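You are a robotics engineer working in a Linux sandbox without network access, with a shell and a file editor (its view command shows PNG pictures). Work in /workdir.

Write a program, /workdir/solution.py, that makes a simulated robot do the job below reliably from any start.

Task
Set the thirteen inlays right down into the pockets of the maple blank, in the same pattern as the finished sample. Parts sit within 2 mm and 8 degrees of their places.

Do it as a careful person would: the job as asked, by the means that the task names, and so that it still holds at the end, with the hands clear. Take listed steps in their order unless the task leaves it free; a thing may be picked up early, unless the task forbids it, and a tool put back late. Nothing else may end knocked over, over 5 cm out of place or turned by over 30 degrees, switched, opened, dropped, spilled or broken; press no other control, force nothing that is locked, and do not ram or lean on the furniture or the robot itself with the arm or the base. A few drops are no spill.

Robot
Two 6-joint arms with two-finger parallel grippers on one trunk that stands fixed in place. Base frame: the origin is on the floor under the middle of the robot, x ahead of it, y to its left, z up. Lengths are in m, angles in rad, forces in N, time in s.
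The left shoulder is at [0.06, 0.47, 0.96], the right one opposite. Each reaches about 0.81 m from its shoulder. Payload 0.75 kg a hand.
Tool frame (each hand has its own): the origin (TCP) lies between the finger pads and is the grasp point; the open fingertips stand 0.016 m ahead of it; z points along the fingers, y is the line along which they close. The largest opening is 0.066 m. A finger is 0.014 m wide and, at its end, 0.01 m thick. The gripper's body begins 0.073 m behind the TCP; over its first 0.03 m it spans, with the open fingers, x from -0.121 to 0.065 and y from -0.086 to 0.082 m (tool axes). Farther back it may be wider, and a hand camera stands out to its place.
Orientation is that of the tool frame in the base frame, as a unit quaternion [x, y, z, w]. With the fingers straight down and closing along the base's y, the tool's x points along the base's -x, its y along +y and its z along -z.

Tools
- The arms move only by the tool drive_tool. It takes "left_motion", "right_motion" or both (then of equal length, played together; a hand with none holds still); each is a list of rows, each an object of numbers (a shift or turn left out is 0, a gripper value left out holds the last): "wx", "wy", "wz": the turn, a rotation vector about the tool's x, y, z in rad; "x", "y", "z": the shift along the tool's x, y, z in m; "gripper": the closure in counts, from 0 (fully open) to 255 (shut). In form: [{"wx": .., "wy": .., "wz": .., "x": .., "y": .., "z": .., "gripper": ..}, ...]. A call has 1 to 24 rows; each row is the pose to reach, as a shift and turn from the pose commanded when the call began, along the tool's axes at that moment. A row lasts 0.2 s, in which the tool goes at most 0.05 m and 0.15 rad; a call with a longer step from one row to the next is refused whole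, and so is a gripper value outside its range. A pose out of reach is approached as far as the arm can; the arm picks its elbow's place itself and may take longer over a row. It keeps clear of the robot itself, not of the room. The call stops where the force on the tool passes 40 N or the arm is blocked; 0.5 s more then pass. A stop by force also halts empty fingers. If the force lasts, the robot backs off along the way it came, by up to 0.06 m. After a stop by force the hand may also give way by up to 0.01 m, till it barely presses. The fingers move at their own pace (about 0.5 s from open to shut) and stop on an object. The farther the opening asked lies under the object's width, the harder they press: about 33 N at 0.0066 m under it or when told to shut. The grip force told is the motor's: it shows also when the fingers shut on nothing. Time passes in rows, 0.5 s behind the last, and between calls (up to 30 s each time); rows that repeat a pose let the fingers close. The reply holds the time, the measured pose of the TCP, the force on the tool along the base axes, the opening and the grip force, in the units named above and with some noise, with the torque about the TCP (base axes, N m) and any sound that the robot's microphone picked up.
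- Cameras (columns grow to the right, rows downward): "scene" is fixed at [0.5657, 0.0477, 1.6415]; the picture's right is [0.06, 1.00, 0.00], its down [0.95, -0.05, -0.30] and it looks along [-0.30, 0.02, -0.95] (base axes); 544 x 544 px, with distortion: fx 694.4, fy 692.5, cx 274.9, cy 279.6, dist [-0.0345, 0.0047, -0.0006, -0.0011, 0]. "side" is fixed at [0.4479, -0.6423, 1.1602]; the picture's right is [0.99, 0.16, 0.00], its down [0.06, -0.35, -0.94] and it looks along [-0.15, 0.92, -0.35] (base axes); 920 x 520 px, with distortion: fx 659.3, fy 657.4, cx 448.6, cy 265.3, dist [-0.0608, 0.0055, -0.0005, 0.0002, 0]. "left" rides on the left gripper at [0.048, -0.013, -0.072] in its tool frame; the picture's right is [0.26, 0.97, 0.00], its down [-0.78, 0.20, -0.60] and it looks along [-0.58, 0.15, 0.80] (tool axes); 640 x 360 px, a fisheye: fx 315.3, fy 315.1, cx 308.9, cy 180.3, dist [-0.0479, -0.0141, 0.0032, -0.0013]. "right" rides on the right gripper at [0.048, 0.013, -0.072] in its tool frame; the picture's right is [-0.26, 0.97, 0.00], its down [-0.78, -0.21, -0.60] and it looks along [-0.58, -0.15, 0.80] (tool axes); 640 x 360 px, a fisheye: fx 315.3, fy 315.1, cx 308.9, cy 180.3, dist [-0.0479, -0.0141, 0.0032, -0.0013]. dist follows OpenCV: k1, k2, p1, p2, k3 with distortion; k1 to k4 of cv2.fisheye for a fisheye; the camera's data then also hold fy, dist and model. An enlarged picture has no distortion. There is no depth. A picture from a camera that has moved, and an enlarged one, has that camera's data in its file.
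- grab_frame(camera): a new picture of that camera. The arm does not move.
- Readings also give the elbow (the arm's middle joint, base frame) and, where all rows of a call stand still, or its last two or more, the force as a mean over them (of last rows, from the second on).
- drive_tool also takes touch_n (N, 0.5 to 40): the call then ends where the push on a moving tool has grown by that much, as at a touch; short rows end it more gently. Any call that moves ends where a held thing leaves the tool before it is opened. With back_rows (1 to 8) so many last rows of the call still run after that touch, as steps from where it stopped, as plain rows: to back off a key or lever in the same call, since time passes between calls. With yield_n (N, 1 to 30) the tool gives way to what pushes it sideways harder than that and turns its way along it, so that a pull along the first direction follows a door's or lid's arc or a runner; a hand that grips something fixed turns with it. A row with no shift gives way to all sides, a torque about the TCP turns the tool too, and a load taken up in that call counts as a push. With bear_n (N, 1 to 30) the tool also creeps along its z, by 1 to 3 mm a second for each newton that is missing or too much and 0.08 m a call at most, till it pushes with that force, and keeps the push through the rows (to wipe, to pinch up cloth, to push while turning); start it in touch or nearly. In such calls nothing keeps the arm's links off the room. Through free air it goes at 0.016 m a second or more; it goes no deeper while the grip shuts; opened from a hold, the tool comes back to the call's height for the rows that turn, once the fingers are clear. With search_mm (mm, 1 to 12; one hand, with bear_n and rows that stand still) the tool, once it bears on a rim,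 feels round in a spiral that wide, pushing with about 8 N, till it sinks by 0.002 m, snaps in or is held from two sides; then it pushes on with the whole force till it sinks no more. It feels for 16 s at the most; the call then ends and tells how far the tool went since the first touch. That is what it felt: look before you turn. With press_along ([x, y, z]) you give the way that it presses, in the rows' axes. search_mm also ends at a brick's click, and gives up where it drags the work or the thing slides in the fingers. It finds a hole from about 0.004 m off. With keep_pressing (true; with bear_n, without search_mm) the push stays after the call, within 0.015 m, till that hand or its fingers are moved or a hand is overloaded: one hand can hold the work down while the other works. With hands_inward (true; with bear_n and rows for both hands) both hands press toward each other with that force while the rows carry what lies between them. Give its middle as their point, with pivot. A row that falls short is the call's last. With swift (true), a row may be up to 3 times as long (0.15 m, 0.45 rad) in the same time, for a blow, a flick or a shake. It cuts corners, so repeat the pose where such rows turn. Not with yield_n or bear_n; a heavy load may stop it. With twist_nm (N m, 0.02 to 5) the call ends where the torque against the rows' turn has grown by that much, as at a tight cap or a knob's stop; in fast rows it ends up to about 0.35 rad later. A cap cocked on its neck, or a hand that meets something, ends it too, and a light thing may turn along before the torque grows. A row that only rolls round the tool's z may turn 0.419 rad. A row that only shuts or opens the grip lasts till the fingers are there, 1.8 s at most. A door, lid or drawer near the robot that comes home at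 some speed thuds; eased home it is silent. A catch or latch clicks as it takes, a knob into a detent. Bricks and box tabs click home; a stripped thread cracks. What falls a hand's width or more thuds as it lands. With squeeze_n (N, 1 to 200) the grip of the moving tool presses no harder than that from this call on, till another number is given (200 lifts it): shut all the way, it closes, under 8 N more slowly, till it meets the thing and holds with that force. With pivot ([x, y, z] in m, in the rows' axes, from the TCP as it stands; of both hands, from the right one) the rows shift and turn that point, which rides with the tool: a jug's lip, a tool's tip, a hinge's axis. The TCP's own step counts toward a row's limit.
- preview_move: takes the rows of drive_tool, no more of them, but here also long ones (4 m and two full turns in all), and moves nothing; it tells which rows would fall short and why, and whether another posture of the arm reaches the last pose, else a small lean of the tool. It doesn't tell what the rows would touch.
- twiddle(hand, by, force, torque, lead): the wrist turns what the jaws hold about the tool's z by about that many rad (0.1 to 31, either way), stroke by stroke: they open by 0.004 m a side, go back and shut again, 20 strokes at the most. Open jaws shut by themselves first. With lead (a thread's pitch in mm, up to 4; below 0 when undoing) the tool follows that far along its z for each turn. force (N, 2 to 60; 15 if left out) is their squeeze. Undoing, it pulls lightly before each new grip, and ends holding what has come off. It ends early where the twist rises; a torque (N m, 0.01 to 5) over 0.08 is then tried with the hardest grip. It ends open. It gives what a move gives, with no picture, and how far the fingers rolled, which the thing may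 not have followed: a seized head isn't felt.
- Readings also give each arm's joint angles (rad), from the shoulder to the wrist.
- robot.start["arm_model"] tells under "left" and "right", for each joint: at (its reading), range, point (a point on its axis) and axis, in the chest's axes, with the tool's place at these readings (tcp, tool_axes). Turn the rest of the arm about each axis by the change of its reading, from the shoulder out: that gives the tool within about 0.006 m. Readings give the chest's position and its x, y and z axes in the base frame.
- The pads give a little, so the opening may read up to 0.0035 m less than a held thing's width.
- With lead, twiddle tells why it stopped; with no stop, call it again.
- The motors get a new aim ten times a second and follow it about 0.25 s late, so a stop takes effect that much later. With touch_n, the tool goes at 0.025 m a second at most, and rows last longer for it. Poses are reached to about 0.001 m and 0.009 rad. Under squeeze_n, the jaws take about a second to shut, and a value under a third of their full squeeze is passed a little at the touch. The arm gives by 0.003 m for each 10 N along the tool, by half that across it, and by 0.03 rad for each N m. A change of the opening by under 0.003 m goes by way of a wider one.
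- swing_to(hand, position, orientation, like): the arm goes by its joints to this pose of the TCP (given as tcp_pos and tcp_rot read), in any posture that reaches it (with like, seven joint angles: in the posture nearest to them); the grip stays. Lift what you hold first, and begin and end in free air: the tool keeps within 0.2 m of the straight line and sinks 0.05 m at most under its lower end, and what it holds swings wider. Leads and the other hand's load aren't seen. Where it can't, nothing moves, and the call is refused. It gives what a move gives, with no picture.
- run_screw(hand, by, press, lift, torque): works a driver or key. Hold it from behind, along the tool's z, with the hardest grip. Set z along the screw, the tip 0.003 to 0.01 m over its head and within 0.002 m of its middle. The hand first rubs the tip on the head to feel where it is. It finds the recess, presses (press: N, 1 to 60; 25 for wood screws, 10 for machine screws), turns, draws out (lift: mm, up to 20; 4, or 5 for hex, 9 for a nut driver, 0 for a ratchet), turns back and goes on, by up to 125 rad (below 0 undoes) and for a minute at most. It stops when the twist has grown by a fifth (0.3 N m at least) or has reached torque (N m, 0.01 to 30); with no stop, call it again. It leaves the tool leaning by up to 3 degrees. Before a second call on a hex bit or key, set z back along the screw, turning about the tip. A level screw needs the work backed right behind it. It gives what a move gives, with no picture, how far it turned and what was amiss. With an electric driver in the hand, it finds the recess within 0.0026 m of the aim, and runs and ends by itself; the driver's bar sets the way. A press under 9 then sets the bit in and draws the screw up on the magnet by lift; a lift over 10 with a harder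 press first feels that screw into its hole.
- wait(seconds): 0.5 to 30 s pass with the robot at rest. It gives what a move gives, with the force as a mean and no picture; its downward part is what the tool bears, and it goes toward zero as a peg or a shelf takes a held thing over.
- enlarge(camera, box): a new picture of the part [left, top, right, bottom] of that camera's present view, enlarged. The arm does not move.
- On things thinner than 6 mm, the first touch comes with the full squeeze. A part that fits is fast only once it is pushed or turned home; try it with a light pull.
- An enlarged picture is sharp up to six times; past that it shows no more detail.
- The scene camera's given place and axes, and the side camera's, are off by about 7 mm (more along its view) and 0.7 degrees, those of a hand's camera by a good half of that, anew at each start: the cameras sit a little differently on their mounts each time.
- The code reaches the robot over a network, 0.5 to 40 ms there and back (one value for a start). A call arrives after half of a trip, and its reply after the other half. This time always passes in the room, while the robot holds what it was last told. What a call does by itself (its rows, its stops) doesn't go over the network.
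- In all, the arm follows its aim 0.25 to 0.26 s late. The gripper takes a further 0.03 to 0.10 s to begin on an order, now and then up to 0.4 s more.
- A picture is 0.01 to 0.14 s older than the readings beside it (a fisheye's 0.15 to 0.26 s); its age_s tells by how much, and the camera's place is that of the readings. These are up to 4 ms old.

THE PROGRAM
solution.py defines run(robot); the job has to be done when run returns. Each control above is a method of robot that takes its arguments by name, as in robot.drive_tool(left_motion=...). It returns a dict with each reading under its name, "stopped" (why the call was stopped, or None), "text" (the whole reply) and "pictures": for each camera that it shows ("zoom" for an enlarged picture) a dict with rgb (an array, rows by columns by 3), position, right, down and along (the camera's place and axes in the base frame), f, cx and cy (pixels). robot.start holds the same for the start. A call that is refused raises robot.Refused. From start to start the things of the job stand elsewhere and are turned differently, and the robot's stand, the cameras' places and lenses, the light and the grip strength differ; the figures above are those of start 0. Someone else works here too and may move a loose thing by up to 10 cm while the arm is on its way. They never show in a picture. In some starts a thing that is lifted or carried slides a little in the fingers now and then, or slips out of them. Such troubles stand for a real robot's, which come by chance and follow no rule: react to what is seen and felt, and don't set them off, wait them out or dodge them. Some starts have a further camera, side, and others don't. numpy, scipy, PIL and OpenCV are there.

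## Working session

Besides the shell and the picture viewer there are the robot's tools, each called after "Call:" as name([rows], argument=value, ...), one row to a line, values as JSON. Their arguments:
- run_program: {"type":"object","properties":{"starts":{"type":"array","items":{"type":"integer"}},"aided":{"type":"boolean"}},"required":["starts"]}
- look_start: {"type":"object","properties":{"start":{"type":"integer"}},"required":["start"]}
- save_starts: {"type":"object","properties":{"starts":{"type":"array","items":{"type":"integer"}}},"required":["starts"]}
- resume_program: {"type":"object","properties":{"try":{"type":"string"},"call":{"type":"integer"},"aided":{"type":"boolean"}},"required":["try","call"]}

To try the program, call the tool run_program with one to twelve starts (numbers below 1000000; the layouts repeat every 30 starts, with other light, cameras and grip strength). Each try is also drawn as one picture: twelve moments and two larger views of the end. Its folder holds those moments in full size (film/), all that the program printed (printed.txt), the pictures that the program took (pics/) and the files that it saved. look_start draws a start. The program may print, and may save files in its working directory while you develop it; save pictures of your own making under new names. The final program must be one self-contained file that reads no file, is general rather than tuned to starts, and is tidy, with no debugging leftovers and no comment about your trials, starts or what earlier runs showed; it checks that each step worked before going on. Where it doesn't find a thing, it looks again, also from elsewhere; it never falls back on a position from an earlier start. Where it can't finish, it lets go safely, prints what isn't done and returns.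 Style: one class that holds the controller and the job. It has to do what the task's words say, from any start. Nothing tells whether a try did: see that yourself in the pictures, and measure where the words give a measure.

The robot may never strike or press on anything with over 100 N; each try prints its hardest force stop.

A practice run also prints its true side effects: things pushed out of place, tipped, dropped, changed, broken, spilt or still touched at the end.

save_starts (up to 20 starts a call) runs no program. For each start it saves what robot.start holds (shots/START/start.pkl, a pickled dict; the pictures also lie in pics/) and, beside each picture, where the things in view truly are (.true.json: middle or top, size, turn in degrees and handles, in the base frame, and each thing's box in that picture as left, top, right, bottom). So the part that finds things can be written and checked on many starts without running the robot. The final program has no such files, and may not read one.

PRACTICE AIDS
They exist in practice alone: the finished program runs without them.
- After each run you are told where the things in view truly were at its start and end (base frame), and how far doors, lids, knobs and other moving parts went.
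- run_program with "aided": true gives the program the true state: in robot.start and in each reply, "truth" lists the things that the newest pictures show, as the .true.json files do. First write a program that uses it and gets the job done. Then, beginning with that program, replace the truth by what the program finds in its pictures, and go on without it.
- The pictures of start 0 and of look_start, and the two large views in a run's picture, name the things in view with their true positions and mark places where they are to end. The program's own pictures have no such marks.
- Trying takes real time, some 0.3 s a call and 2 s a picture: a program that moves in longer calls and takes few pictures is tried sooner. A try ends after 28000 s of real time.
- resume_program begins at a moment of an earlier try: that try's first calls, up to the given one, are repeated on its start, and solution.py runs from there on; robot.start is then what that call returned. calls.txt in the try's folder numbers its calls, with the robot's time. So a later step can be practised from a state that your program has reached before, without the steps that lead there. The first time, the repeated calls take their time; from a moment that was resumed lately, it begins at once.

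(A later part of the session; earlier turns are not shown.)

```bash
cd /workdir; cat src/c_vision.py
```

```text
# ---------------------------------------------------------------- pictures

def developed(rgb, f, centre, at):
    """A pinhole picture with its colours in Lab and their gradients.

    Its tones are red and blue over green, as logarithms; its light is the brightness as a share of white.
    """
    lab = cv2.GaussianBlur(cv2.cvtColor(rgb.astype(np.float32) / 255, cv2.COLOR_RGB2Lab), (0, 0), 0.8)
    soft = cv2.GaussianBlur(rgb.astype(np.float32), (0, 0), 1.0) + 10
    light = np.maximum.reduce(cv2.split(soft))
    return Record(rgb=rgb, lab=lab, f=f, centre=centre, at=at, bodies=[], free=rgb.any(-1), cast=np.zeros(2),
                  tones=np.log(soft[..., ::2] / soft[..., 1:2]), light=light / np.percentile(light[::8, ::8], 97),
                  slope_x=cv2.Sobel(lab, -1, 1, 0, scale=0.125), slope_y=cv2.Sobel(lab, -1, 0, 1, scale=0.125))


def camera_pose(shot):
    return pose(Rotation.from_matrix(np.c_[shot['right'], shot['down'], shot['along']]).as_matrix(), shot['position'])


def as_picture(shot):
    return developed(shot['rgb'], shot['f'], np.array([shot['cx'], shot['cy']]) - 0.5, camera_pose(shot))


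def stitched(shots):
    """One picture from several enlargements of the same view."""
    f = min(shot['f'] for shot in shots)
    corners = np.array([(np.array([(0, 0), shot['rgb'].shape[1::-1]]) - [shot['cx'], shot['cy']]) * f / shot['f']
                        for shot in shots])
    origin = corners[:, 0].min(0)
    size = np.ceil(corners[:, 1].max(0) - origin).astype(int)
    rgb = np.zeros((size[1], size[0], 3), np.uint8)
    for shot, corner in zip(shots, corners[:, 0]):
        scale = f / shot['f']
        warp = np.c_[np.eye(2) * scale, corner - origin + (scale - 1) / 2]
        cv2.warpAffine(shot['rgb'], warp, size.tolist(), rgb, borderMode=cv2.BORDER_TRANSPARENT)
    return developed(rgb, f, -origin - 0.5, camera_pose(shots[0]))


def coarser(picture, f):
    scale = min(1.0, f / picture.f)
    rgb = cv2.resize(picture.rgb, None, fx=scale, fy=scale, interpolation=cv2.INTER_AREA)
    return developed(rgb, picture.f * scale, (picture.centre + 0.5) * scale - 0.5, picture.at)


def project(picture, seen):
    """Pixels of points that are given in the camera's frame."""
    return picture.f * seen[..., :2] / np.maximum(seen[..., 2:], 1e-4) + picture.centre


def pixels(picture, points):
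    return project(picture, carry(inverse(picture.at), points))


def on_plane(picture, pixel, height):
    ray = np.concatenate([(pixel - picture.centre) / picture.f, np.ones_like(pixel[..., :1])], -1)
    ray = ray @ picture.at[:3, :3].T
    return picture.at[:3, 3] + ray * (height - picture.at[2, 3]) / ray[..., 2:]


def inside(picture, pixel, border=3):
    return ((pixel > border) & (pixel < np.array(picture.rgb.shape[1::-1]) - 1 - border)).all(-1)


def sample(image, pixel):
    grid = np.clip(pixel, -1e4, 1e4).astype(np.float32).reshape(len(pixel), -1, 2)
    values = cv2.remap(image, grid, None, cv2.INTER_LINEAR, borderMode=cv2.BORDER_REPLICATE)
    return values.reshape(pixel.shape[:-1] + image.shape[2:])


def pixel_steps(picture, seen, directions):
    return picture.f * (directions[:, :2] - seen[:, :2] * directions[:, 2:] / seen[:, 2:]) / seen[:, 2:]


def edge_normals(picture, edges):
    """Unit normals in the picture, pointing outward, of edges given in the camera's frame."""
    along = unit(pixel_steps(picture, edges.points, edges.tangents))
    normals = np.c_[along[:, 1], -along[:, 0]]
    outward = (normals * pixel_steps(picture, edges.points, edges.outward)).sum(1)
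    return normals * np.where(outward < 0, -1, 1)[:, None]


def edge_strength(picture, pixel, normals, brighter):
    """How clearly, from 0 to 1, and how steeply the colour changes along the normals at these pixels."""
    dx, dy = sample(picture.slope_x, pixel), sample(picture.slope_y, pixel)
    nx, ny = normals[:, None, :1], normals[:, None, 1:]
    across, along = dx * nx + dy * ny, dx * ny - dy * nx
    steep = np.linalg.norm(across, axis=-1) * (across[..., 0] * brighter[:, None] >= 0)
    net = np.maximum(steep - np.linalg.norm(along, axis=-1), 0) ** 2
    return net / (net + 1.0), steep


def fit_pose(picture, guess, edges_for, prior, reaches, centre=None):
    """Fits a model's edges to a picture, starting from its guessed pose in the camera's frame.

    edges_for(pose) gives the visible edges in the model's frame. prior is the information on the pose round
    centre (or the guess), in the model's frame. Each of reaches is one round's search width. The result holds the
    pose, the information that the picture gave, and the share of the edge points that lie on an edge.
    """
    centre = guess if centre is None else centre
    fit = Record(at=guess, information=np.zeros((6, 6)), support=0.0, count=0, evidence=0.0)
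    for reach in reaches:
        edges = edges_for(fit.at)
        edges = some(edges, inside(picture, project(picture, carry(fit.at, edges.points))))
        if len(edges.points) < 8:
            return Record(at=guess, information=np.zeros((6, 6)), support=0.0, count=0, evidence=0.0)
        seen = placed(edges, fit.at)
        start, normals = project(picture, seen.points), edge_normals(picture, seen)
        scale = picture.f / seen.points[:, 2]
        width = int(np.clip(reach * np.median(scale), 4, 70))
        offsets = np.arange(-width - 1, width + 2.0)
        places = start[:, None] + offsets[:, None] * normals[:, None]
        clear, steep = edge_strength(picture, places, normals, edges.brighter)
        before, here, after = steep[:, :-2], steep[:, 1:-1], steep[:, 2:]
        peaks = clear[:, 1:-1] * ((here > before) & (here >= after))
        best = np.argsort(-peaks * here, axis=1)[:, :5]
        found = offsets[1:-1] + np.clip(0.5 * (after - before) / np.maximum(2 * here - before - after, 1e-6), -1, 1)
        found, peaks = np.take_along_axis(found, best, 1), np.take_along_axis(peaks, best, 1)
        noise = np.hypot(0.6, edges.blur * scale)
        lengths = np.linalg.norm(np.cross(seen.tangents, unit(seen.points)), axis=1)
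        for slack in width * np.array([0.5, 0.35, 0.25, 0.17, 0.12, 0.08, 0.05]):
            points = carry(fit.at, edges.points)
            misses = found - ((project(picture, points) - start) * normals).sum(1)[:, None]
            sd = np.hypot(noise, slack)
            shares = peaks * np.exp(-0.5 * (misses / (1.5 * sd[:, None])) ** 2)
            total = shares.sum(1)
            miss = (shares * misses).sum(1) / (total + 1e-12)
            weight = lengths * total / (total + 0.25) / sd ** 2 / 4
            pull = np.c_[normals, -(normals * points[:, :2]).sum(1) / points[:, 2]] * picture.f / points[:, 2:]
            pull = pull @ fit.at[:3, :3]
            rows = np.c_[pull, np.cross(edges.points, pull)]
            fit.information = rows.T @ (rows * weight[:, None])
            away = twist(inverse(centre) @ fit.at)
            fit.at = fit.at @ untwist(np.linalg.solve(fit.information + prior, rows.T @ (weight * miss) - prior @ away))
        fit.edges, fit.hits = edges, (peaks * np.exp(-0.5 * (misses / (2 * noise[:, None])) ** 2)).max(1)
        fit.misses = miss / scale
        fit.count = lengths[edges.rim].sum()
        fit.support = (fit.hits * lengths)[edges.rim].sum() / max(fit.count, 1)
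        fit.evidence = ((fit.hits - np.where(edges.rim, 0.45, 0.3)) * lengths).sum()
    return fit


def slide(picture, guesses, edges_for, reach, grain=0.4 * MM):
    """The best of the guessed poses, in the camera's frame, each moved by up to reach across the view."""
    depth = max(guesses[0][2, 3], 0.05)
    coarse = coarser(picture, depth / grain)
    steps = np.arange(-np.ceil(reach * coarse.f / depth), reach * coarse.f / depth + 1)
    offsets = np.stack(np.meshgrid(steps, steps), -1).reshape(-1, 2)
    best_score, best = 0.0, guesses[0]
    for guess in guesses:
        edges = placed(edges_for(guess), guess)
        edges = some(edges, inside(coarse, project(coarse, edges.points), 0))
        edges = some(edges, slice(None, None, 1 + len(edges.points) // 120))
        if len(edges.points) < 8:
            continue
        clear, _ = edge_strength(coarse, project(coarse, edges.points)[:, None] + offsets,
                                 edge_normals(coarse, edges), edges.brighter)
        scores = clear.mean(0) * (1 - 0.1 * (offsets ** 2).sum(1) / steps[0] ** 2)
        if scores.max() > best_score:
            best_score, best = scores.max(), shift(offsets[scores.argmax()] * depth / coarse.f, 0) @ guess
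    return best


def plan_view(picture, image, frame, half, step):
    """The image as it would look straight down on the plane z = 0 of frame; rows run along x, columns along y."""
    x, y = (np.arange(-h, h + step / 2, step) for h in half)
    seen = inverse(picture.at) @ frame
    lens = np.array([[picture.f, 0, picture.centre[0]], [0, picture.f, picture.centre[1]], [0, 0, 1]])
    warp = lens @ seen[:3, [0, 1, 3]] @ np.array([[0, step, x[0]], [step, 0, y[0]], [0, 0, 1]])
    return cv2.warpPerspective(image, warp, (len(y), len(x)), flags=cv2.INTER_LINEAR | cv2.WARP_INVERSE_MAP)


def blank_template(step):
    """Bright wood with dark pockets, as weights that sum to nothing."""
    fine = 0.25 * MM
    half = np.ceil(BLANK_TOP.max(0) / step) * step - 2 * step
    size = np.round((2 * half + step) / step).astype(int)
    image = np.ones(size * int(round(step / fine)), np.float32)
    for shape, at in POCKETS:
        outline = OUTLINES[shape] @ at[:2, :2].T + at[:2, 3]
        cv2.fillPoly(image, [np.round((outline + half + step / 2) / fine)[:, ::-1].astype(np.int32)], 0)
    image = cv2.resize(image, size[::-1].tolist(), interpolation=cv2.INTER_AREA)
    return image - image.mean()


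def contrast(picture, size):
    """How much brighter each pixel is than its surroundings, clipped."""
    light = picture.lab[..., 0]
    out = np.clip((cv2.GaussianBlur(light, (0, 0), size / 8) - cv2.GaussianBlur(light, (0, 0), size)) / 12, -1, 1)
    return out * picture.free


def match_row(picture, image, frame, search, turns, step=2 * MM, template=blank_template(2 * MM)):
    """The best match for the row of pockets in the plane of frame, within search of it and for these turns."""
    half = (np.array(template.shape) - 1) / 2 * step + np.round(np.array(search) / step) * step
    image, matches = image.astype(np.float32), []
    for turned in (frame @ about('z', angle) for angle in turns):
        scores = cv2.matchTemplate(plan_view(picture, image, turned, half, step), template, cv2.TM_CCORR)
        best = np.array(np.unravel_index(scores.argmax(), scores.shape)) - (np.array(scores.shape) - 1) / 2
        matches.append((scores.max() / np.abs(template).sum(), turned @ shift(best * step, 0)))
    return max(matches, key=lambda match: match[0])


def block(picture, bodies):
    """Notes bodies, pairs of a solid and its pose, that stand in the way of the view."""
    mask = picture.free.astype(np.uint8)
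    for solid, at in bodies:
        hull = cv2.convexHull(np.clip(pixels(picture, carry(at, solid.corners)), -1e4, 1e4).astype(np.int32))
        cv2.fillConvexPoly(mask, hull, 0)
        cv2.polylines(mask, [hull], True, 0, 1 + int(picture.f * 0.015))
    picture.bodies, picture.free = picture.bodies + bodies, mask > 0


# ---------------------------------------------------------------- telling inlays in a picture

COLOURS = ('red', 'black', 'teal', 'purple')
HUES = {'red': (-4 * DEG, 19 * DEG), 'purple': (42 * DEG, 25 * DEG), 'teal': (180 * DEG, 30 * DEG)}  # middle, half width
BLACK_BANDS = [(0, 0.85), (0, 0.72), (0, 0.5), (0, 0.33), (0.3, 0.85), (0.3, 0.72), (0.3, 0.55)]
COLOUR_BANDS = [(low, np.inf) for low in (0, 0.4, 0.52, 0.64, 0.76, 0.88)]
GREY, MAPLE, MAPLE_FROM_ABOVE = np.array([[0.02, -0.04], [0.075, -0.25], [0.05, -0.16]])
BARE_WOOD = np.array([(x, y, 0) for x in (-15, 15) for y in range(-150, 151, 10)]) * MM


def wood_tones(picture, blank):
    """The tones that a picture shows of the blank's top face."""
    spots = pixels(picture, carry(blank, BARE_WOOD))
    shown = inside(picture, spots) & (sample(picture.free.astype(np.float32), spots) > 0.9)
    return sample(picture.tones, spots)[shown]


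def paint(picture, colour, dark=0.85):
    """From 0 to 1, how much each pixel has the colour, glare or not; black is grey and darker than that share."""
    warm, cool = cv2.split(picture.tones - np.float32(picture.cast + GREY))
    if colour == 'black':
        breadth = 0.14 + 2.5 * np.clip(0.3 - picture.light, 0, 0.12)
        margin = np.minimum(breadth - np.hypot(warm - 0.02, cool + 0.02), 0.5 * np.log(dark / picture.light))
    else:
        hue, breadth = HUES[colour]
        along, across = warm * np.cos(hue) + cool * np.sin(hue), cool * np.cos(hue) - warm * np.sin(hue)
        margin = np.minimum(along - 0.08, along * np.tan(breadth) - np.abs(across))
    return np.clip(0.5 + margin / 0.05, 0, 1).astype(np.float32)


def blobs(picture, colour, grain):
    """The sharp outlines of the patches of a colour that are at least grain pixels thick and touch no border.

    They are sought at several levels of brightness, to part a thing from its shadow, its mirror image and the ground.
    """
    coloured, light, found = (paint(picture, colour) > 0.5) & picture.free, picture.light, []
    disc, speck = (cv2.getStructuringElement(cv2.MORPH_ELLIPSE, (int(size) | 1,) * 2) for size in (grain, grain / 3))
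    sharp = cv2.dilate(np.linalg.norm(np.dstack([picture.slope_x, picture.slope_y]), axis=-1), speck) > 1
    for low, high in BLACK_BANDS if colour == 'black' else COLOUR_BANDS:
        mask = (coloured & (low < light) & (light < high)).astype(np.uint8)
        mask = cv2.morphologyEx(cv2.morphologyEx(mask, cv2.MORPH_CLOSE, speck), cv2.MORPH_OPEN, disc)
        outlines, tree = cv2.findContours(mask, cv2.RETR_CCOMP, cv2.CHAIN_APPROX_NONE)
        for outline, links in zip(outlines, tree[0] if outlines else ()):
            x, y = outline[:, 0].T
            extent = (outline[:, 0] @ ring(1, 8).T).max(0)
            if (links[3] < 0 and inside(picture, outline, 0).all() and sharp[y, x].mean() > 0.6
                    and all(np.abs(extent - other).max() > grain / 3 for other, _ in found)):
                found.append((extent, outline[:, 0].astype(np.float32)))
    return [outline for _, outline in found]


def upper_corners(solid, turns):
    """Which corners belong to a face that looks upward; only those faces show their own colour."""
    on_face = solid.corners @ solid.normals.T > solid.levels - solid.radius - 1e-6
    upward = turns[..., 2, :] @ solid.normals.T
    return (upward >= np.minimum(0.55, upward.max(-1, keepdims=True))) @ on_face.T


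def attitudes(shape):
    """The turns in which an inlay may lie: on one of its faces, or leaning on something."""
    solid, is_round = SOLIDS[shape], shape == 'dot'
    faces = [-UP] + [np.r_[normal, 0] for normal in side_normals(OUTLINES[shape])[:1 if is_round else None]]
    leans = [[np.sin(tilt) * np.cos(way), np.sin(tilt) * np.sin(way), -np.cos(tilt)]
             for tilt in np.arange(15, 80, 12) * DEG
             for way in np.linspace(0, 2 * np.pi, 1 if is_round else int(24 * np.sin(tilt)), endpoint=False)]
    downs = np.array(faces + leans)
    tips = Rotation.from_rotvec(unit(np.cross(downs, -UP)) * np.arccos(-downs[:, 2:])).as_matrix()
    spins = Rotation.from_rotvec(np.arange(36)[:, None] * UP * np.pi / 18).as_matrix()
    turns = (spins @ tips[:, None]).reshape(-1, 3, 3)
    return Record(turns=turns, resting=np.repeat(np.arange(len(downs)) < len(faces), len(spins)),
                  corners=np.einsum('kij,cj->cki', turns, solid.corners), upper=upper_corners(solid, turns).T)


ATTITUDES = {shape: attitudes(shape) for shape in OUTLINES}
AROUND = unit([way for way in itertools.product((-1, 0, 1), repeat=3) if any(way)])


def propped(shape, turns, downhill):
    """Which attitudes are those of an inlay that has tipped over an edge in this direction, with a face on that edge."""
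    if downhill is None or not downhill.any():
        return np.zeros(turns.shape[:-2], bool)
    forward, aside, upward = (way @ turns @ SOLIDS[shape].normals.T for way in (downhill, np.cross(UP, downhill), UP))
    return ((forward < -0.1) & (np.abs(aside) < 0.15) & (upward < -0.7)).any(-1)


def guesses_for(picture, outline, place, shape, downhill):
    """Poses near place in which the inlay, or its upper faces, would have about this outline in the picture."""
    seen, ways, lying = carry(inverse(picture.at), place), ring(1, 20), ATTITUDES[shape]
    directions = ways @ pixel_steps(picture, np.tile(seen, (3, 1)), picture.at[:3, :3]).T
    lengths = np.linalg.norm(directions, axis=1)
    reaches = (((outline - project(picture, seen)) @ ways.T).max(0) + 0.5) / lengths - 0.4 * MM
    directions /= lengths[:, None]
    extents, guesses = lying.corners @ directions.T, []
    tipped_over = propped(shape, lying.turns, downhill) & ~lying.resting
    for extent in (extents.max(0), np.where(lying.upper[..., None], extents, -1).max(0)):
        shifts = (reaches - extent) @ np.linalg.pinv(directions, 1e-3).T
        misses = reaches - extent - shifts @ directions.T
        costs = np.sqrt(misses.var(1) + 0.4 * misses.mean(1) ** 2)
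        for group, toll in ((lying.resting, 0), (tipped_over, 0), (~lying.resting & ~tipped_over, 0.15 * MM)):
            among, kept = np.flatnonzero(group), []
            for k in among[np.argsort(costs[among])[:60]]:
                form = (lying.corners[:, k] @ AROUND.T).max(0)
                if len(kept) < 3 and all(np.abs(form - other).max() > 2 * MM for other in kept):
                    kept.append(form)
                    guesses.append(Record(shape=shape, at=pose(lying.turns[k], place + shifts[k]),
                                          resting=lying.resting[k], cost=costs[k] + toll * (1 if downhill is None else 4)))
    return guesses


def in_frame(matrix, rotation):
    """The information or variance of a pose, turned from the outer axes into the axes of that pose."""
    both = np.kron(np.eye(2), rotation)
    return both.T @ matrix @ both


def fit_inlay(picture, shape, guess, prior, tint, reach=0.0, bottom=-np.inf):
    """Fits an inlay whose pose in the base frame is known to within reach, by its edges above the height bottom."""
    solid, camera, bodies = SOLIDS[shape], picture.at, picture.bodies

    def edges_for(at):
        edges = visible_edges(solid, inverse(at)[:3, 3])
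        points = carry(camera @ at, edges.points)
        return some(edges, ~hidden(points, camera[:3, 3], bodies) & (points[:, 2] > bottom))

    centre = inverse(camera) @ guess
    start = slide(picture, [centre], edges_for, reach) if reach else centre
    fit = fit_pose(picture, start, edges_for, prior, [2 * MM, 1 * MM, 0.5 * MM], centre)
    fit.pose, fit.coloured, fit.merit = camera @ fit.at, 0.0, -np.inf
    if fit.count:
        upper = carry(fit.pose, solid.corners[upper_corners(solid, fit.pose[:3, :3])])
        upper = np.vstack([upper.mean(0) + share * (upper - upper.mean(0)) for share in (0.25, 0.5, 0.75)])
        upper = upper[~hidden(upper, camera[:3, 3], bodies)]
        beside = carry(fit.pose, (fit.edges.points + 1.2 * MM * fit.edges.outward)[fit.edges.rim])
        fit.coloured = sample(tint, pixels(picture, upper)).mean() if len(upper) else 0.5
        fit.merit = fit.evidence + fit.count * 0.5 * (fit.coloured - 1 - sample(tint, pixels(picture, beside)).mean())
    return fit


def along_view(picture, at):
    """The variance of a fitted pose along the line of sight, where only its apparent size tells."""
    ray = np.r_[unit(carry(inverse(at), picture.at[:3, 3])), 0, 0, 0]
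    return np.outer(ray, ray) * (2.5 * MM) ** 2


def refit_inlay(picture, inlay, guess, variance, reach, bottom=-np.inf):
    """Fits an inlay again and weighs the fit against the guess; the variances are in the inlay's frame."""
    prior = np.linalg.inv(variance + 4 * along_view(picture, guess))
    fit = fit_inlay(picture, inlay.shape, guess, prior, paint(picture, inlay.colour), reach, bottom)
    noise = (np.linalg.inv(fit.information + spread(0.05, 0.5)) + along_view(picture, fit.pose)
             + scatter(0.15 * MM, 1 * DEG))
    gain = variance @ np.linalg.inv(variance + noise)
    fit.pose, fit.variance = guess @ untwist(gain @ twist(inverse(guess) @ fit.pose)), variance - gain @ variance
    return fit


def silhouette(picture, inlay):
    return cv2.convexHull(pixels(picture, carry(inlay.pose, SOLIDS[inlay.shape].corners)).astype(np.float32))


def overlap(one, other):
    return cv2.intersectConvexConvex(one, other)[0] / min(cv2.contourArea(one), cv2.contourArea(other))


def find_inlays(picture, kinds, ground):
    """The inlays of these kinds, pairs of colour and shape, that a picture shows.

    ground(pixel) tells where the middle of an inlay seen at that pixel would be, or None for places to pass over,
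    and in which direction the ground steps down there: zero where it is even, None where it may lean any way.
    """
    middle = on_plane(picture, np.array(picture.rgb.shape[1::-1]) / 2, TABLE)
    scale, found = picture.f / carry(inverse(picture.at), middle)[2], []
    for colour in sorted({colour for colour, _ in kinds}):
        tint = paint(picture, colour)
        for outline in blobs(picture, colour, 3 * MM * scale):
            place, downhill = ground((outline.min(0) + outline.max(0)) / 2)
            if place is None:
                continue
            size = np.sqrt(cv2.contourArea(outline)) * carry(inverse(picture.at), place)[2] / picture.f
            guesses = [guess for kind, shape in kinds if kind == colour and 6.5 * MM < size < 40 * MM
                       for guess in guesses_for(picture, outline, place, shape, downhill)]
            guesses.sort(key=lambda guess: guess.cost)
            for guess in guesses[:12]:
                if guess.cost < min(2 * guesses[0].cost + 0.6 * MM, 2 * MM):
                    tilt = 0.3 * DEG if guess.resting else 10 * DEG
                    prior = spread([20 * MM, 20 * MM, 3 * MM], [tilt, tilt, 10 * DEG])
                    fit = fit_inlay(picture, guess.shape, guess.at, in_frame(prior, guess.at[:3, :3]), tint)
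                    if guess.resting or propped(guess.shape, fit.pose[:3, :3], downhill):
                        fit.merit += (0.06 if downhill is None else 0.25) * fit.count
                    if fit.support > 0.5 and fit.coloured > 0.5:
                        found.append(Record(**vars(fit), colour=colour, shape=guess.shape, resting=guess.resting))
    best = []
    for inlay in sorted(found, key=lambda inlay: -inlay.merit):
        better = [other for other in best if overlap(silhouette(picture, inlay), silhouette(picture, other)) > 0.4]
        if not better:
            inlay.rivals = []
            best.append(inlay)
        elif all(kind_of(other) != kind_of(inlay) or unlike(inlay.shape, inlay.pose, other.pose) > 10 * DEG
                 for other in better[:1] + better[0].rivals):
            better[0].rivals.append(inlay)
    return best
```

```bash
cd /workdir; cat src/d_arm.py src/e_plan.py; sed -n 1,330p src/m_job.py
```

```text
# ---------------------------------------------------------------- the arms

SIDES = ('left', 'right')
SHOULDERS = {'left': np.array([0.06, 0.47, 0.96]), 'right': np.array([0.06, -0.47, 0.96])}
JOINT_SIGNS = {'left': np.array([-1, 1, 1, -1, 1, -1]), 'right': np.ones(6)}
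UPPER_ARM, FOREARM, HAND = np.array([0.06, 0, 0.3]), 0.3, np.array([0, 0, 0.216])
TCP = shift(0, 0, -0.016)
LINKS = [('z', np.zeros(3)), ('y', UPPER_ARM), ('y', UP * FOREARM), ('z', np.zeros(3)), ('y', np.zeros(3)),
         ('z', HAND)]
SAG = np.array([0, 22, -8, 0, 15, 0]) / 1000            # where the joints rest, relative to their command
STICTION = np.array([4.2, 12, 7, 2.2, 2.5, 5.2]) / 1000  # how far they trail it while they move
WIDEST = 66 * MM


def chain(side, joints):
    """The hand's pose, and the shift and turn of the hand for a radian of each joint."""
    at, axes, points = shift(SHOULDERS[side]), [], []
    for (axis, link), angle in zip(LINKS, joints):
        axes.append(at[:3, 'xyz'.index(axis)])
        points.append(at[:3, 3])
        at = at @ about(axis, angle) @ shift(link)
    return at, np.c_[np.cross(axes, at[:3, 3] - np.array(points)), axes].T


def hand_at(side, joints):
    return chain(side, joints)[0]


def joints_for(side, hands):
    """The joint angles, elbow up, for hand poses; an elbow angle near 0.2 means that the pose is out of reach."""
    wrist = hands[..., :3, 3] - hands[..., :3, :3] @ HAND - SHOULDERS[side]
    upper, kink = np.linalg.norm(UPPER_ARM), np.arctan2(UPPER_ARM[0], UPPER_ARM[2])
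    bend = np.arccos(np.clip(((wrist ** 2).sum(-1) - upper ** 2 - FOREARM ** 2) / (2 * upper * FOREARM), -1, 1))
    waist = np.arctan2(wrist[..., 1], wrist[..., 0])
    shoulder = (np.arctan2(np.hypot(wrist[..., 0], wrist[..., 1]), wrist[..., 2]) - kink
                - np.arctan2(FOREARM * np.sin(bend), upper + FOREARM * np.cos(bend)))
    elbow = bend + kink
    forearm = Rotation.from_euler('ZY', np.stack([waist, shoulder + elbow], -1)).as_matrix()
    rest = np.swapaxes(forearm, -1, -2) @ hands[..., :3, :3]
    return np.stack([waist, shoulder, elbow, np.arctan2(rest[..., 1, 2], rest[..., 0, 2]),
                     np.arccos(np.clip(rest[..., 2, 2], -1, 1)), np.arctan2(rest[..., 2, 1], -rest[..., 2, 0])], -1)


def strain(joints):
    """How near postures come to the joints' limits or to a straight elbow or wrist; infinite if too near."""
    hard = np.array([[-1.9, -1.2, 0.48, -2.8, 0.3, -2.85], [1.9, 1.19, 2.8, 2.8, 2.05, 2.85]])
    soft = np.array([[-1.6, -0.9, 0.92, -2.2, 0.55, -2.3], [1.6, 1.05, 2.5, 2.2, 1.8, 2.3]])
    shares = np.maximum((joints[..., None, :] - soft) / (hard - soft), 0).max(-2)
    return np.where(shares.max(-1) < 1, 1.2 * (shares ** 2).sum(-1), np.inf)


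def joints_to(side, joints, place):
    """The posture with the same wrist angles that brings the fingertips nearest to a place, above all in height."""
    joints = np.array(joints)
    for _ in range(8):
        at, rates = chain(side, joints)
        miss = place - at[:3, 3]
        step = np.linalg.solve(rates[:3, :3].T @ rates[:3, :3] + 1e-3 * np.eye(3), rates[:3, :3].T @ miss)
        joints[:3] += np.clip(step, -0.3, 0.3)
        joints[2] = max(joints[2], 0.45)
        if np.abs(miss).max() < 0.3 * MM:
            break
    at, rates = chain(side, joints)
    joints[1] += (place[2] - at[2, 3]) / rates[2, 1]
    return joints


def outward(side, at):
    """The level direction from the shoulder to a pose."""
    return unit((at[:3, 3] - SHOULDERS[side]) * [1, 1, 0])


def between(a, b, share):
    return moved(a, gap(a, b) * share)


def leaning(place, heading, lean):
    """A hand pose whose fingers point down and lean toward the heading, with the camera on the side behind."""
    return shift(place) @ about('z', heading) @ about('y', np.pi - lean)


def taper(sign, *ends):
    """A part of a finger, between two sections: each gives its span in x and in y, and its z, in millimetres."""
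    return frustum(*(np.array([[x1, y0, z], [x1, y1, z], [x0, y1, z], [x0, y0, z]]) * [MM, sign * MM, MM]
                     for x0, x1, y0, y1, z in ends), step=1.0)


# The fingers as they look; their pads, which are what touches things, are blunter.
FINGER_SECTIONS = [((-1.2, 8.8, 0, 1.65, 0), (-18.1, 18.5, 4.3, 23.9, -50)),
                   ((-18, 19, 3.8, 80, -50), (-34, 25, 5, 80, -70))]
FINGERS = [(sign, taper(sign, *ends)) for sign in (-1, 1) for ends in FINGER_SECTIONS]
FINGER_RIM = np.array([[14.6, 15.0, -30], [8.8, 1.65, 0], [8.8, 0, 0], [-1.2, 0, 0], [-16.4, 3.9, -45]]) * MM
PAD_HALF_WIDTH, PAD_THICKNESS = 7 * MM, 10 * MM
CAMERA_MOUNTS = {'left': untwist([0.0484, -0.0127, -0.088, -0.5438, -0.4184, 1.2642]),
                 'right': untwist([0.0484, 0.0127, -0.088, -0.4483, -0.5823, 1.7592])}


def fingers(hand, opening):
    return [(solid, hand @ shift(0, sign * opening / 2, 0)) for sign, solid in FINGERS]


def finger_edges(opening):
    """The outline of the open fingertips, as the hand's camera sees it."""
    rows = []
    for sign in (-1, 1):
        rim = (FINGER_RIM + [0, opening / 2, 0]) * [1, sign, 1]
        for a, b, outward in zip(rim, rim[1:], ([1, 0, 0], [1, 0, 0], [0, -sign, 0], [0, -sign, 0])):
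            rows += [np.r_[point, unit(b - a), outward] for point in beads(a, b, 0.4 * MM)]
    points, tangents, outward = np.split(np.array(rows), 3, axis=1)
    ones = np.ones(len(points))
    return Record(points=points, tangents=tangents, outward=outward, brighter=ones, rim=ones > 0, blur=ones * 0.05 * MM)
# ---------------------------------------------------------------- room for the hand

MAP_CORNER, MAP_SIZE, MAP_MARGINS = np.array([0.0, -0.7]), (1000, 1400), (1, 3, 6)
BODY_BOXES = [((-30, 38), (-88, 88), (-135, -87)), ((-123, -26), (-28, 28), (-175, -100)),
              ((34, 67), (-28, 28), (-125, -80)), ((-42, 44), (-42, 42), (-260, -135))]
BODY_POINTS = np.array([(x, y, z) for xs, ys, zs in BODY_BOXES for z in zs
                        for x in np.linspace(*xs, 6) for y in np.linspace(*ys, 2 + (ys[1] - ys[0]) // 14)]) * MM
PAD_POINTS = np.array([(across * PAD_HALF_WIDTH, out * PAD_THICKNESS, -back * MM) for back in (0, 3, 6, 10, 14)
                       for across in (-1, -0.5, 0, 0.5, 1) for out in (0, 0.5, 1) if not back or abs(across) == 1])
SHANK_POINTS = np.array([(3.8 + across * min(5 + 0.34 * back, 28), out, -back) for back in (18, 24, 32, 42, 54, 70, 87)
                         for across in (-1, -0.5, 0, 0.5, 1) for out in (0, min(2 + 0.45 * back, 30))]) * MM


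def on_both_fingers(points, opening):
    points = points + [0, opening / 2, 0]
    return np.vstack([points, points * [1, -1, 1]])


def hand_points(opening):
    return np.vstack([BODY_POINTS, on_both_fingers(np.vstack([PAD_POINTS, SHANK_POINTS]), opening)])


def height_maps(things):
    """Maps of how high things, each given by its corners, stand on the table: one for each margin round them."""
    maps = np.full((len(MAP_MARGINS), *MAP_SIZE), TABLE, np.float32)
    for corners in sorted(things, key=lambda corners: corners[:, 2].max()):
        hull = cv2.convexHull(np.round((corners[:, :2] - MAP_CORNER) / MM)[:, ::-1].astype(np.int32))
        for heights, margin in zip(maps, MAP_MARGINS):
            cv2.fillConvexPoly(heights, hull, corners[:, 2].max())
            cv2.polylines(heights, [hull], True, corners[:, 2].max(), 2 * margin - 1)
    return maps


def intrusion(maps, hands, points):
    """How deep, at most, the points of a hand lie in each map, for each of the hand's poses."""
    places = points @ np.swapaxes(hands[:, :3, :3], 1, 2) + hands[:, None, :3, 3]
    cells = np.clip(np.round((places[..., :2] - MAP_CORNER) / MM).astype(int), 0, np.array(MAP_SIZE) - 1)
    return (maps[:, cells[..., 0], cells[..., 1]] - places[..., 2]).max(-1)


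def crowding(maps, hands, width, opening):
    """A cost for how closely the hand, open or shut on that width, comes to things; infinite if it strikes them."""
    points = np.vstack([hand_points(opening), on_both_fingers(PAD_POINTS, width)])
    tight, near, wide = np.maximum(intrusion(maps, hands, points), 0) / MM
    return np.where(tight < 2.5, 1.5 * tight + 0.3 * np.minimum(near, 4) + 0.1 * np.minimum(wide, 4), np.inf)


def box(outline, at, top):
    return np.c_[carry(at, np.c_[outline, np.zeros(len(outline))])[:, :2], np.full(len(outline), top)]


# ---------------------------------------------------------------- grasps

# The ways to pinch each shape from the side: the hand's heading in degrees, and a cost for pinching corners.
PINCHES = {'dot': [(0, 0)],
           'bar': [(0, 0), (90, 0.3)],
           'diamond': [(57.3, 0), (-57.3, 0), (0, 4), (90, 3)],
           'lozenge': [(90, 0), (39.3, 0.2), (-39.3, 0.2), (0, 4)],
           'arrow': [(90, 0), (-90, 0), (0, 1.2), (180, 1.2)]}
SPINS = {shape: np.array([about('z', 2 * np.pi * k / count) for k in range(count)])
         for shape, count in (('dot', 24), ('bar', 2), ('diamond', 2), ('lozenge', 2), ('arrow', 1))}
SYMMETRIES = {shape: np.concatenate([spins, spins @ about('y', np.pi)]) for shape, spins in SPINS.items()}
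TOPPLING = {shape: np.arctan2((outline * side_normals(outline)).sum(1).min(), THICKNESS / 2)
            for shape, outline in OUTLINES.items()}


def grasps_for(shape):
    """Poses of the hand in the inlay's frame, each with the width that it grips and a cost.

    The first kind leaves the part free that goes into the pocket. The second keeps the pads off the floor both
    when the inlay lies on its side and when it stands. The third holds it by its top and bottom.
    """
    rows, middle = [], shift(0, -3 * MM * (shape == 'arrow'), 0)
    for heading, cost in PINCHES[shape]:
        frame = (middle if abs(heading) == 90 else pose()) @ about('z', heading * DEG)
        along, across = ((OUTLINES[shape] - frame[:2, 3]) @ frame[:2, :2]).T
        width = np.ptp(across).round(4)
        for lean in np.arange(-90, 91, 6) * DEG:
            way, rise, run = np.sign(lean), PAD_HALF_WIDTH * abs(np.sin(lean)), PAD_HALF_WIDTH * np.cos(lean)
            if abs(lean) < 62 * DEG:
                rows.append((frame @ leaning([way * rise, 0, rise + 0.3 * MM], 0, lean), width, cost))
            if abs(lean) > 28 * DEG:
                tip = [way * min(1 * MM, (way * along).max() - 1.3 * MM - run), 0, max(-1 * MM, rise - 5.2 * MM)]
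                rows += [(frame @ leaning(tip, 0, lean) @ shift(0, 0, -back), width, cost + extra)
                         for back, extra in ((0, 0.1), (1.5 * MM, 0.5))]
    rows += [(middle @ about('z', way) @ about('x', np.pi / 2), THICKNESS, 0.5)
             for way in np.arange(1 if shape == 'dot' else 24) * 15 * DEG]
    return Record(**dict(zip(('hands', 'widths', 'costs'), map(np.array, zip(*rows)))))


GRASPS = {shape: grasps_for(shape) for shape in OUTLINES}


def lowest(shape, poses):
    """The height of an inlay's lowest point."""
    solid = SOLIDS[shape]
    return (poses[..., 2, :3] @ solid.corners.T).min(-1) + poses[..., 2, 3] - solid.radius


def laid(shape, at, floor):
    """An inlay's pose, raised or lowered so that it touches a floor of this height."""
    return shift(0, 0, floor - lowest(shape, at)) @ at


def foot(at):
    """The middle of the lower face of an inlay that stands about upright."""
    return at[:3, 3] - THICKNESS / 2 * np.sign(at[2, 2]) * at[:3, 2]


def slant(hands):
    """The angle between the fingers and straight down."""
    return np.arccos(np.clip(-hands[..., 2, 2], -1, 1))


def tipped(shape, poses, axes, angle):
    """An inlay's poses, each turned about its axis, with the lowest point kept at its height."""
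    out = poses.copy()
    out[..., :3, :3] = Rotation.from_rotvec(axes * angle).as_matrix() @ poses[..., :3, :3]
    out[..., 2, 3] += lowest(shape, poses) - lowest(shape, out)
    return out


def backed_off(hand, distance):
    """A hand pose moved back along the way by which the fingers come over a thing: upward, along their pads."""
    return shift(distance * unit(UP - hand[:3, 1] * hand[2, 1])) @ hand


def unlike(shape, a, b):
    """The angle between two attitudes of an inlay, its symmetries aside."""
    traces = np.trace((inverse(a) @ b @ SYMMETRIES[shape])[:, :3, :3], axis1=1, axis2=2)
    return np.arccos(np.clip((traces.max() - 1) / 2, -1, 1))


def apart(one, other):
    return np.linalg.norm(one.pose[:3, 3] - other.pose[:3, 3])


def kind_of(inlay):
    return inlay.colour, inlay.shape


def name(inlay):
    return ' '.join(kind_of(inlay))


def alike(one, other):
    return kind_of(one) == kind_of(other) and apart(one, other) < 12 * MM
# ---------------------------------------------------------------- the job

ZERO_SD = np.array([1.0, 0.3, 0.5, 2.2, 2.2, 2.0]) * DEG    # how far the joints' readings may be off
FLEX_SD = np.r_[np.full(3, 0.7 * MM), np.full(3, 0.4 * DEG)]  # what else is off, and changes with the posture
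SQUEEZE, PAD_GIVE = 25, 1.1 * MM
SHORT = 1.3 * MM
MOST_FAILURES, MOST_SEARCHES, MOST_MISHAPS = 7, 5, 40
HOME, PROUD, OUT = range(3)
HEADINGS, LEANS = (grid.ravel() for grid in np.meshgrid(np.arange(-8, 9) * 15 * DEG, np.arange(-2, 9) * 7 * DEG))


class Mishap(Exception):
    """A step did not work out."""


class InlaySetter:
    """Controls both arms and sets the inlays.

    A Kalman filter holds the errors of both arms (joint zeros and flex) and the place of the blank; each picture
    of the blank from a hand's camera improves them.
    """

    def __init__(self, robot):
        self.robot = robot
        self.arms = {side: Record(side=side, zeros=slice(12 * k, 12 * k + 6), flex=slice(12 * k + 6, 12 * k + 12),
                                  joints=None, command=None, direction=np.zeros(6), doubt=5.0, parked=False, held=None,
                                  mount=CAMERA_MOUNTS[side], lens=robot.start['pictures'][side])
                     for k, side in enumerate(SIDES)}
        self.state = np.zeros(27)
        self.variance = np.diag(np.r_[ZERO_SD, FLEX_SD, ZERO_SD, FLEX_SD, 0, 0, 0] ** 2)
        self.bench = self.board = self.sample = self.scene_fix = None
        self.colours, self.earlier = [None] * len(POCKETS), []
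        self.loose, self.phantoms, self.done, self.reviewed = [], [], set(), set()
        self.failures, self.searches, self.troubled = np.zeros(len(POCKETS)), 0, False
        self.take_readings(robot.start)

    # ------------------------------------------------------------ where things are

    def call(self, control, **arguments):
        try:
            return getattr(self.robot, control)(**arguments)
        except self.robot.Refused as refusal:
            raise Mishap(f'{control} was refused: {refusal}') from refusal

    def take_readings(self, reply):
        for side, arm in self.arms.items():
            joints = np.array(reply[side + '_joint angles'])[[0, 1, 3, 4, 5, 6]] * JOINT_SIGNS[side]
            if arm.joints is not None:
                kept = np.exp(-np.abs(joints - arm.joints).max() / 0.3)
                self.state[arm.flex] *= kept
                self.variance[arm.flex] *= kept
< truncated lines 310-334 >
... MM, 1.5 * DEG)

    def seat(self, pocket):
        return self.blank @ SEATS[pocket]

    def room(self, without=None, filled=None):
        """Height maps of all that the hand has to keep clear of: first the robot's stand, then what is on the bench."""
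        things = [box(rectangle(0.1, 0.7), shift(0.1, 0, 0), 0.845)]
        if self.bench is None:
            return height_maps(things + [box(rectangle(0.4, 0.6), shift(0.6, 0, 0), 0.85)])
        things += [box(rectangle(0.2, 0.15), self.bench @ shift(0, 0.41, 0), 0.8),
                   box(rectangle(0.03, 0.15), self.bench @ shift(0.045, 0.4, 0), 0.85),
                   box(rectangle(0.1, 0.3), self.bench @ shift(0.29, 0.3, 0), 0.95),
                   box(rectangle(27 * MM, 186 * MM), self.blank, TABLE + 10 * MM),
                   carry(self.blank, BLANK_BODY.corners)]
        if self.sample is not None:
            things.append(carry(self.sample, SAMPLE_BODY.corners))
        if self.board is not None:
            things.append(box(BOARD_OUTLINE, self.board, BOARD_HEIGHT - 1 * MM))
        things += [carry(self.seat(k), SOLIDS[POCKETS[k][0]].corners) for k in (self.done if filled is None else filled)]
        things += [carry(inlay.pose, SOLIDS[inlay.shape].corners) for inlay in self.loose if inlay is not without]
        return height_maps(things)

    def floor_at(self, place):
        """The height of what a loose inlay at this place lies on."""
        if (np.abs(carry(inverse(self.blank), place)[:2]) < [20 * MM, 186 * MM]).all():
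            return BLANK_HEIGHT
        if self.board is not None and (np.abs(carry(inverse(self.board), place)[:2]) < BOARD_OUTLINE.max(0)).all():
            return BOARD_HEIGHT
        return TABLE

    # ------------------------------------------------------------ moving

    def send(self, arm, commands, opening=None, **options):
        """Drives the arm through joint commands, in as many rows and calls as that needs."""
        rows = [arm.command]
        for command in commands:
            step = gap(hand_at(arm.side, rows[-1]) @ TCP, hand_at(arm.side, command) @ TCP)
            count = 1 + int(max(np.linalg.norm(step[:3]) / 0.04, np.linalg.norm(step[3:]) / 0.125))
            rows += list(np.linspace(rows[-1], command, count + 1)[1:])
        grip = {} if opening is None else {'gripper': float(np.clip(255 * (1 - opening / WIDEST), 0, 255))}
        for first in range(1, len(rows), 24):
            batch, origin = rows[first:first + 24], inverse(hand_at(arm.side, arm.command) @ TCP)
            motion = [dict(zip(('x', 'y', 'z', 'wx', 'wy', 'wz'),
                               twist(origin @ hand_at(arm.side, row) @ TCP).tolist()), **grip) for row in batch]
            reply = self.call('drive_tool', **{arm.side + '_motion': motion}, **options)
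            self.take_readings(reply)
            arm.command = batch[-1]
            if reply['stopped']:
                arm.command, arm.doubt = arm.joints, 5.0
                raise Mishap(f"the {arm.side} arm stopped: {reply['stopped']}")

    def follow(self, arm, path, free=True, **options):
        """Leads the joints along a path, commanding them ahead by their sag and friction.

        Rows are relative, so what the joints miss in free air is put down to the command that the next rows start from.
        """
        commands, last = [], arm.joints
        arm.doubt += 0.1 + 8 * np.abs(path[-1] - last).max()
        for joints in path:
            arm.direction = np.where(np.abs(joints - last) > 0.0007, np.sign(joints - last), arm.direction)
            commands.append(joints - SAG + arm.direction * STICTION)
            last = joints
        self.send(arm, commands, **options)
        if free:
            arm.doubt /= 1 + arm.doubt
            arm.command = arm.command + arm.doubt * (arm.joints - last)

    def line(self, arm, end, step=8 * MM):
        start = self.hand(arm)
        span = gap(start, end)
        count = 1 + int(max(np.linalg.norm(span[:3]) / step, np.linalg.norm(span[3:]) / (6 * step)))
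        return [self.posture(arm, between(start, end, (k + 1) / count)) for k in range(count)]

    def run_up(self, arm, hand):
        """Postures that bring each joint to this pose from the same side every time, as on the way down."""
        joints, above = self.posture(arm, hand), self.posture(arm, backed_off(hand, 3 * MM))
        behind = above - 0.003 * np.sign(joints - above + 0.0003)
        return [behind, behind, behind, joints, joints]

    def settle(self, arm, hand, across, height=np.inf):
        """Brings the hand to a pose nearby, several times if need be, till it is within these bounds of it."""
        for _ in range(5):
            miss = gap(hand, self.hand(arm))
            if np.linalg.norm(miss[:2]) < across and abs(miss[2]) < min(height, 2 * across) and np.abs(miss[3:]).max() < 1.2 * DEG:
                break
            self.follow(arm, self.line(arm, backed_off(hand, 3 * MM))[:-1] + self.run_up(arm, hand))

    def withdraw(self, arm, distance, **options):
        self.follow(arm, self.line(arm, backed_off(self.hand(arm), distance), 4 * MM), **options)

    def travel(self, arm, hand, **options):
        """Takes the hand to a pose, in a bow over whatever lies between; the other arm makes way first."""
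        for other in self.arms.values():
            if other is not arm:
                self.park(other)
        arm.parked = False
        start, end = arm.joints, self.posture(arm, hand)
        a, b = hand_at(arm.side, start)[:3, 3], hand_at(arm.side, end)[:3, 3]
        count = 1 + int(max(np.linalg.norm(b - a) / 0.035, np.abs(end - start)[3:].sum() / 0.16))
        top, maps = max(a[2], b[2], 0.83 * (count > 3)), self.room()
        points = hand_points(max(arm.opening, options.get('opening') or 0))
        if arm.held:
            points = np.vstack([points, carry(arm.held.at, SOLIDS[arm.held.shape].corners)])
        for _ in range(3):
            path = [joints_to(arm.side, start + (end - start) * share, np.r_[(a + (b - a) * share)[:2], top])
                    for share in np.arange(count + 1) / count]
            hands = np.array([hand_at(arm.side, joints + self.state[arm.zeros]) for joints in path])
            lack = intrusion(maps, hands, points).max() + (28 * MM if count > 3 else 8 * MM)
            if lack < 1 * MM:
                break
            top += lack
        self.follow(arm, path[:1] + path + self.run_up(arm, hand), **options)

    def park(self, arm):
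        """Takes the arm up and back, out of the other arm's way and out of the scene camera's view."""
        if arm.parked:
            return
        hand = self.hand(arm)
        if hand[2, 3] < 0.9:
            self.follow(arm, [joints_to(arm.side, arm.joints, np.r_[hand[:2, 3], 0.93])] * 2)
        joints = joints_for(arm.side, leaning([0.25, 0.85 * SHOULDERS[arm.side][1], 1.0], 0, 0))
        tool = hand_at(arm.side, joints) @ TCP
        self.take_readings(self.call('swing_to', hand=arm.side, position=tool[:3, 3].tolist(),
                                     orientation=Rotation.from_matrix(tool[:3, :3]).as_quat().tolist(),
                                     like=np.insert(joints * JOINT_SIGNS[arm.side], 2, 0).tolist()))
        arm.command, arm.direction, arm.doubt, arm.parked = joints, np.zeros(6), 5.0, True

    def park_both(self):
        for arm in self.arms.values():
            self.park(arm)

    def set_fingers(self, arm, opening, **options):
        self.send(arm, [arm.command], opening=opening, **options)

    def widest_opening(self, maps, hand, width, choices):
        """The widest of these openings beyond the width that brings the fingers no nearer to anything."""
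        depths = [max(intrusion(maps, hand[None], hand_points(width + extra))[1, 0], 0) for extra in choices]
        return width + max(extra for extra, depth in zip(choices, depths) if depth < depths[0] + 0.5 * MM)

    # ------------------------------------------------------------ looking

    def look(self, arm, target, width):
        """An enlarged picture, by the hand's camera, of about this width round a point."""
        hand, lens = self.hand(arm), arm.lens
        seen = carry(inverse(hand @ arm.mount), target)
        angle = np.arctan2(np.hypot(*seen[:2]), seen[2])
        middle = [lens['cx'], lens['cy']] + lens['f'] * angle * (1 + lens['dist'][0] * angle ** 2) * unit(seen[:2])
        size = np.array(lens['rgb'].shape[1::-1])
        half = int(np.clip(lens['f'] * np.arctan2(width / 2, np.linalg.norm(seen)), 54, size.min() / 2))
        middle = np.clip(middle, half, size - half).astype(int)
        reply = self.call('enlarge', camera=arm.side, box=np.r_[middle - half, middle + half].tolist())
        picture = as_picture(reply['pictures']['zoom'])
        picture.at = hand @ arm.mount
        block(picture, fingers(hand, arm.held.width + 0.2 * MM if arm.held else arm.opening))
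        return picture

    def view(self, target, distance, width, arms=None, heading=None, lean=10 * DEG):
        """Takes a hand's camera to where it sees a point past the fingers, and returns the arm and the picture."""
        maps, options = self.room(), []
        for arm in arms or self.arms.values():
            ahead = shift(-arm.mount[:3, 3] - distance * unit([-0.3, -arm.mount[1, 3] / 0.1, 1]))
            hands = np.array([leaning(target, *angles) @ ahead for angles in zip(HEADINGS, LEANS)])
            costs = self.effort(arm, hands) + 2 * (LEANS - lean) ** 2 + 0.2 * arm.parked
            costs += 0.05 * HEADINGS ** 2 if heading is None else 0.5 * (1 - np.cos(HEADINGS - heading))
            depths = intrusion(maps, hands, hand_points(40 * MM))[-1]
            costs += np.where(depths < -10 * MM, 0, np.inf)
            options.append((costs.min(), arm, hands[costs.argmin()]))
        cost, arm, hand = min(options, key=lambda option: option[0])
        if np.isinf(cost):
            if distance > 0.3:
                raise Mishap('no hand can look there')
            return self.view(target, distance + 0.025, width, arms, heading, lean)
        self.travel(arm, hand, opening=None if arm.held else 40 * MM)
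        return arm, self.look(arm, target, width)

    def overview(self):
        """A picture of the bench by the scene camera, put together from enlargements."""
        self.park_both()
        whole, side, shots = as_picture(self.robot.start['pictures']['scene']), 190, []
        region = pixels(whole, box(rectangle(0.21, 0.28), self.bench @ shift(-0.01, 0, 0), TABLE)).astype(np.float32)
        size = np.array(whole.rgb.shape[1::-1])
        low, high = np.clip(region.min(0), 0, size - side), np.clip(region.max(0), side, size) - side
        counts = 1 + np.ceil(np.maximum(high - low, 0) / (side - 6)).astype(int)
        for corner in itertools.product(*(np.linspace(*ends).astype(int) for ends in zip(low, high, counts))):
            tile = (rectangle(side / 2, side / 2) + corner + side / 2).astype(np.float32)
            if cv2.intersectConvexConvex(region, tile)[0] > 0:
                reply = self.call('enlarge', camera='scene', box=np.r_[corner, np.add(corner, side)].tolist())
                shots.append(reply['pictures']['zoom'])
        picture = stitched(shots)
        if self.scene_fix is None:
            score, at = match_row(picture, contrast(picture, 25), self.blank, (0.03, 0.03), np.arange(-8, 9) * 0.3 * DEG)
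            self.scene_fix = self.blank @ inverse(at) if score > 0.4 else None
        if self.scene_fix is not None:
            picture.at = self.scene_fix @ picture.at
            self.find_sample(picture)
            self.follow_blank(picture)
        self.find_board(picture)
        return picture

    def follow_blank(self, picture):
        """Notices in an overview whether the blank has been moved, and where to."""
        free = picture.free
        block(picture, [] if self.sample is None else [(SAMPLE_BODY, self.sample)])
        image, picture.free, picture.bodies = contrast(picture, 25), free, []
        here = match_row(picture, image, self.blank, (4 * MM, 4 * MM), np.arange(-2, 3) * 0.5 * DEG)
        anywhere = match_row(picture, image, self.bench, (0.16, 0.16), np.arange(-45, 46) * DEG)
        if anywhere[0] > max(0.35, here[0] + 0.08):
            self.assume_blank(anywhere[1])

    def sweep(self, targets):
        """Pictures of the bench: first by the scene camera, then by the hands, from over each of these points."""
        yield self.overview()
        for target in targets():
            yield self.view(target, 0.22, 0.3)[1]

    def find_own_fingertips(self, arm):
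        """Measures where the hand's camera sits, from the outline of the open fingers."""
        given, edges = inverse(CAMERA_MOUNTS[arm.side]), finger_edges(arm.opening)
        picture = self.look(arm, carry(self.hand(arm), [0, 0, -0.01]), 0.12)
        guess = slide(picture, [shift(0, 0, z * MM) @ given for z in (0, -4, 4, -8, 8)], lambda _: edges, 14 * MM,
                      0.6 * MM)
        fit = fit_pose(picture, guess, lambda _: edges, spread(8 * MM, 0.1 * DEG), [2 * MM, 1 * MM, 0.5 * MM], given)
        if fit.support > 0.6:
            arm.mount = inverse(fit.at)
        return fit.support > 0.6

    def fit_blank(self, arm, picture, pocket, reach=4 * MM, guess=None):
        """Fits the blank round a pocket and learns from that; returns whether it was found."""
        near = shift(POCKETS[pocket][1][:3, 3])
        expected = inverse(picture.at) @ self.blank @ near
        start = expected if guess is None else inverse(picture.at) @ guess @ near
        eye = carry(near, inverse(start)[:3, 3])
        parts = [BLANK_EDGES, some(BASE_EDGES, ~hidden(BASE_EDGES.points, eye, [(BLANK_BODY, pose())], 0.7 * MM))]
        for k, (shape, _) in enumerate(POCKETS):
            edges = placed(visible_edges(SOLIDS[shape], carry(inverse(SEATS[k]), eye)), SEATS[k])
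            edges.blur += 0.15 * MM
            parts.append(some(edges, edges.points[:, 2] > 0.5 * MM) if k in self.done else POCKET_EDGES[k])
        model = joined(parts)
        model = some(model, ~hidden(model.points, eye, [(SOLIDS[POCKETS[k][0]], SEATS[k]) for k in self.done], -0.4 * MM))
        model = placed(model, inverse(near))
        bodies = [(solid, inverse(picture.at) @ at) for solid, at in picture.bodies]

        def edges_for(at):
            return some(model, ~hidden(carry(at, model.points), np.zeros(3), bodies, 0.7 * MM))

        def fitted(share):
            first = slide(picture, [shift(unit(start[:3, 3]) * reach * share) @ start], edges_for, reach, 0.6 * MM)
            return fit_pose(picture, first, edges_for, spread(reach, 6 * reach),
                            [0.6 * reach, 2 * MM, 1 * MM, 0.5 * MM], start)

        fit = fitted(0)
        if fit.count < 200 or fit.support < 0.8:
            fit = max([fit, *map(fitted, (-0.5, 0.5, -1, 1))], key=lambda other: other.evidence)
        if fit.support < 0.5 or fit.count < 12:
```

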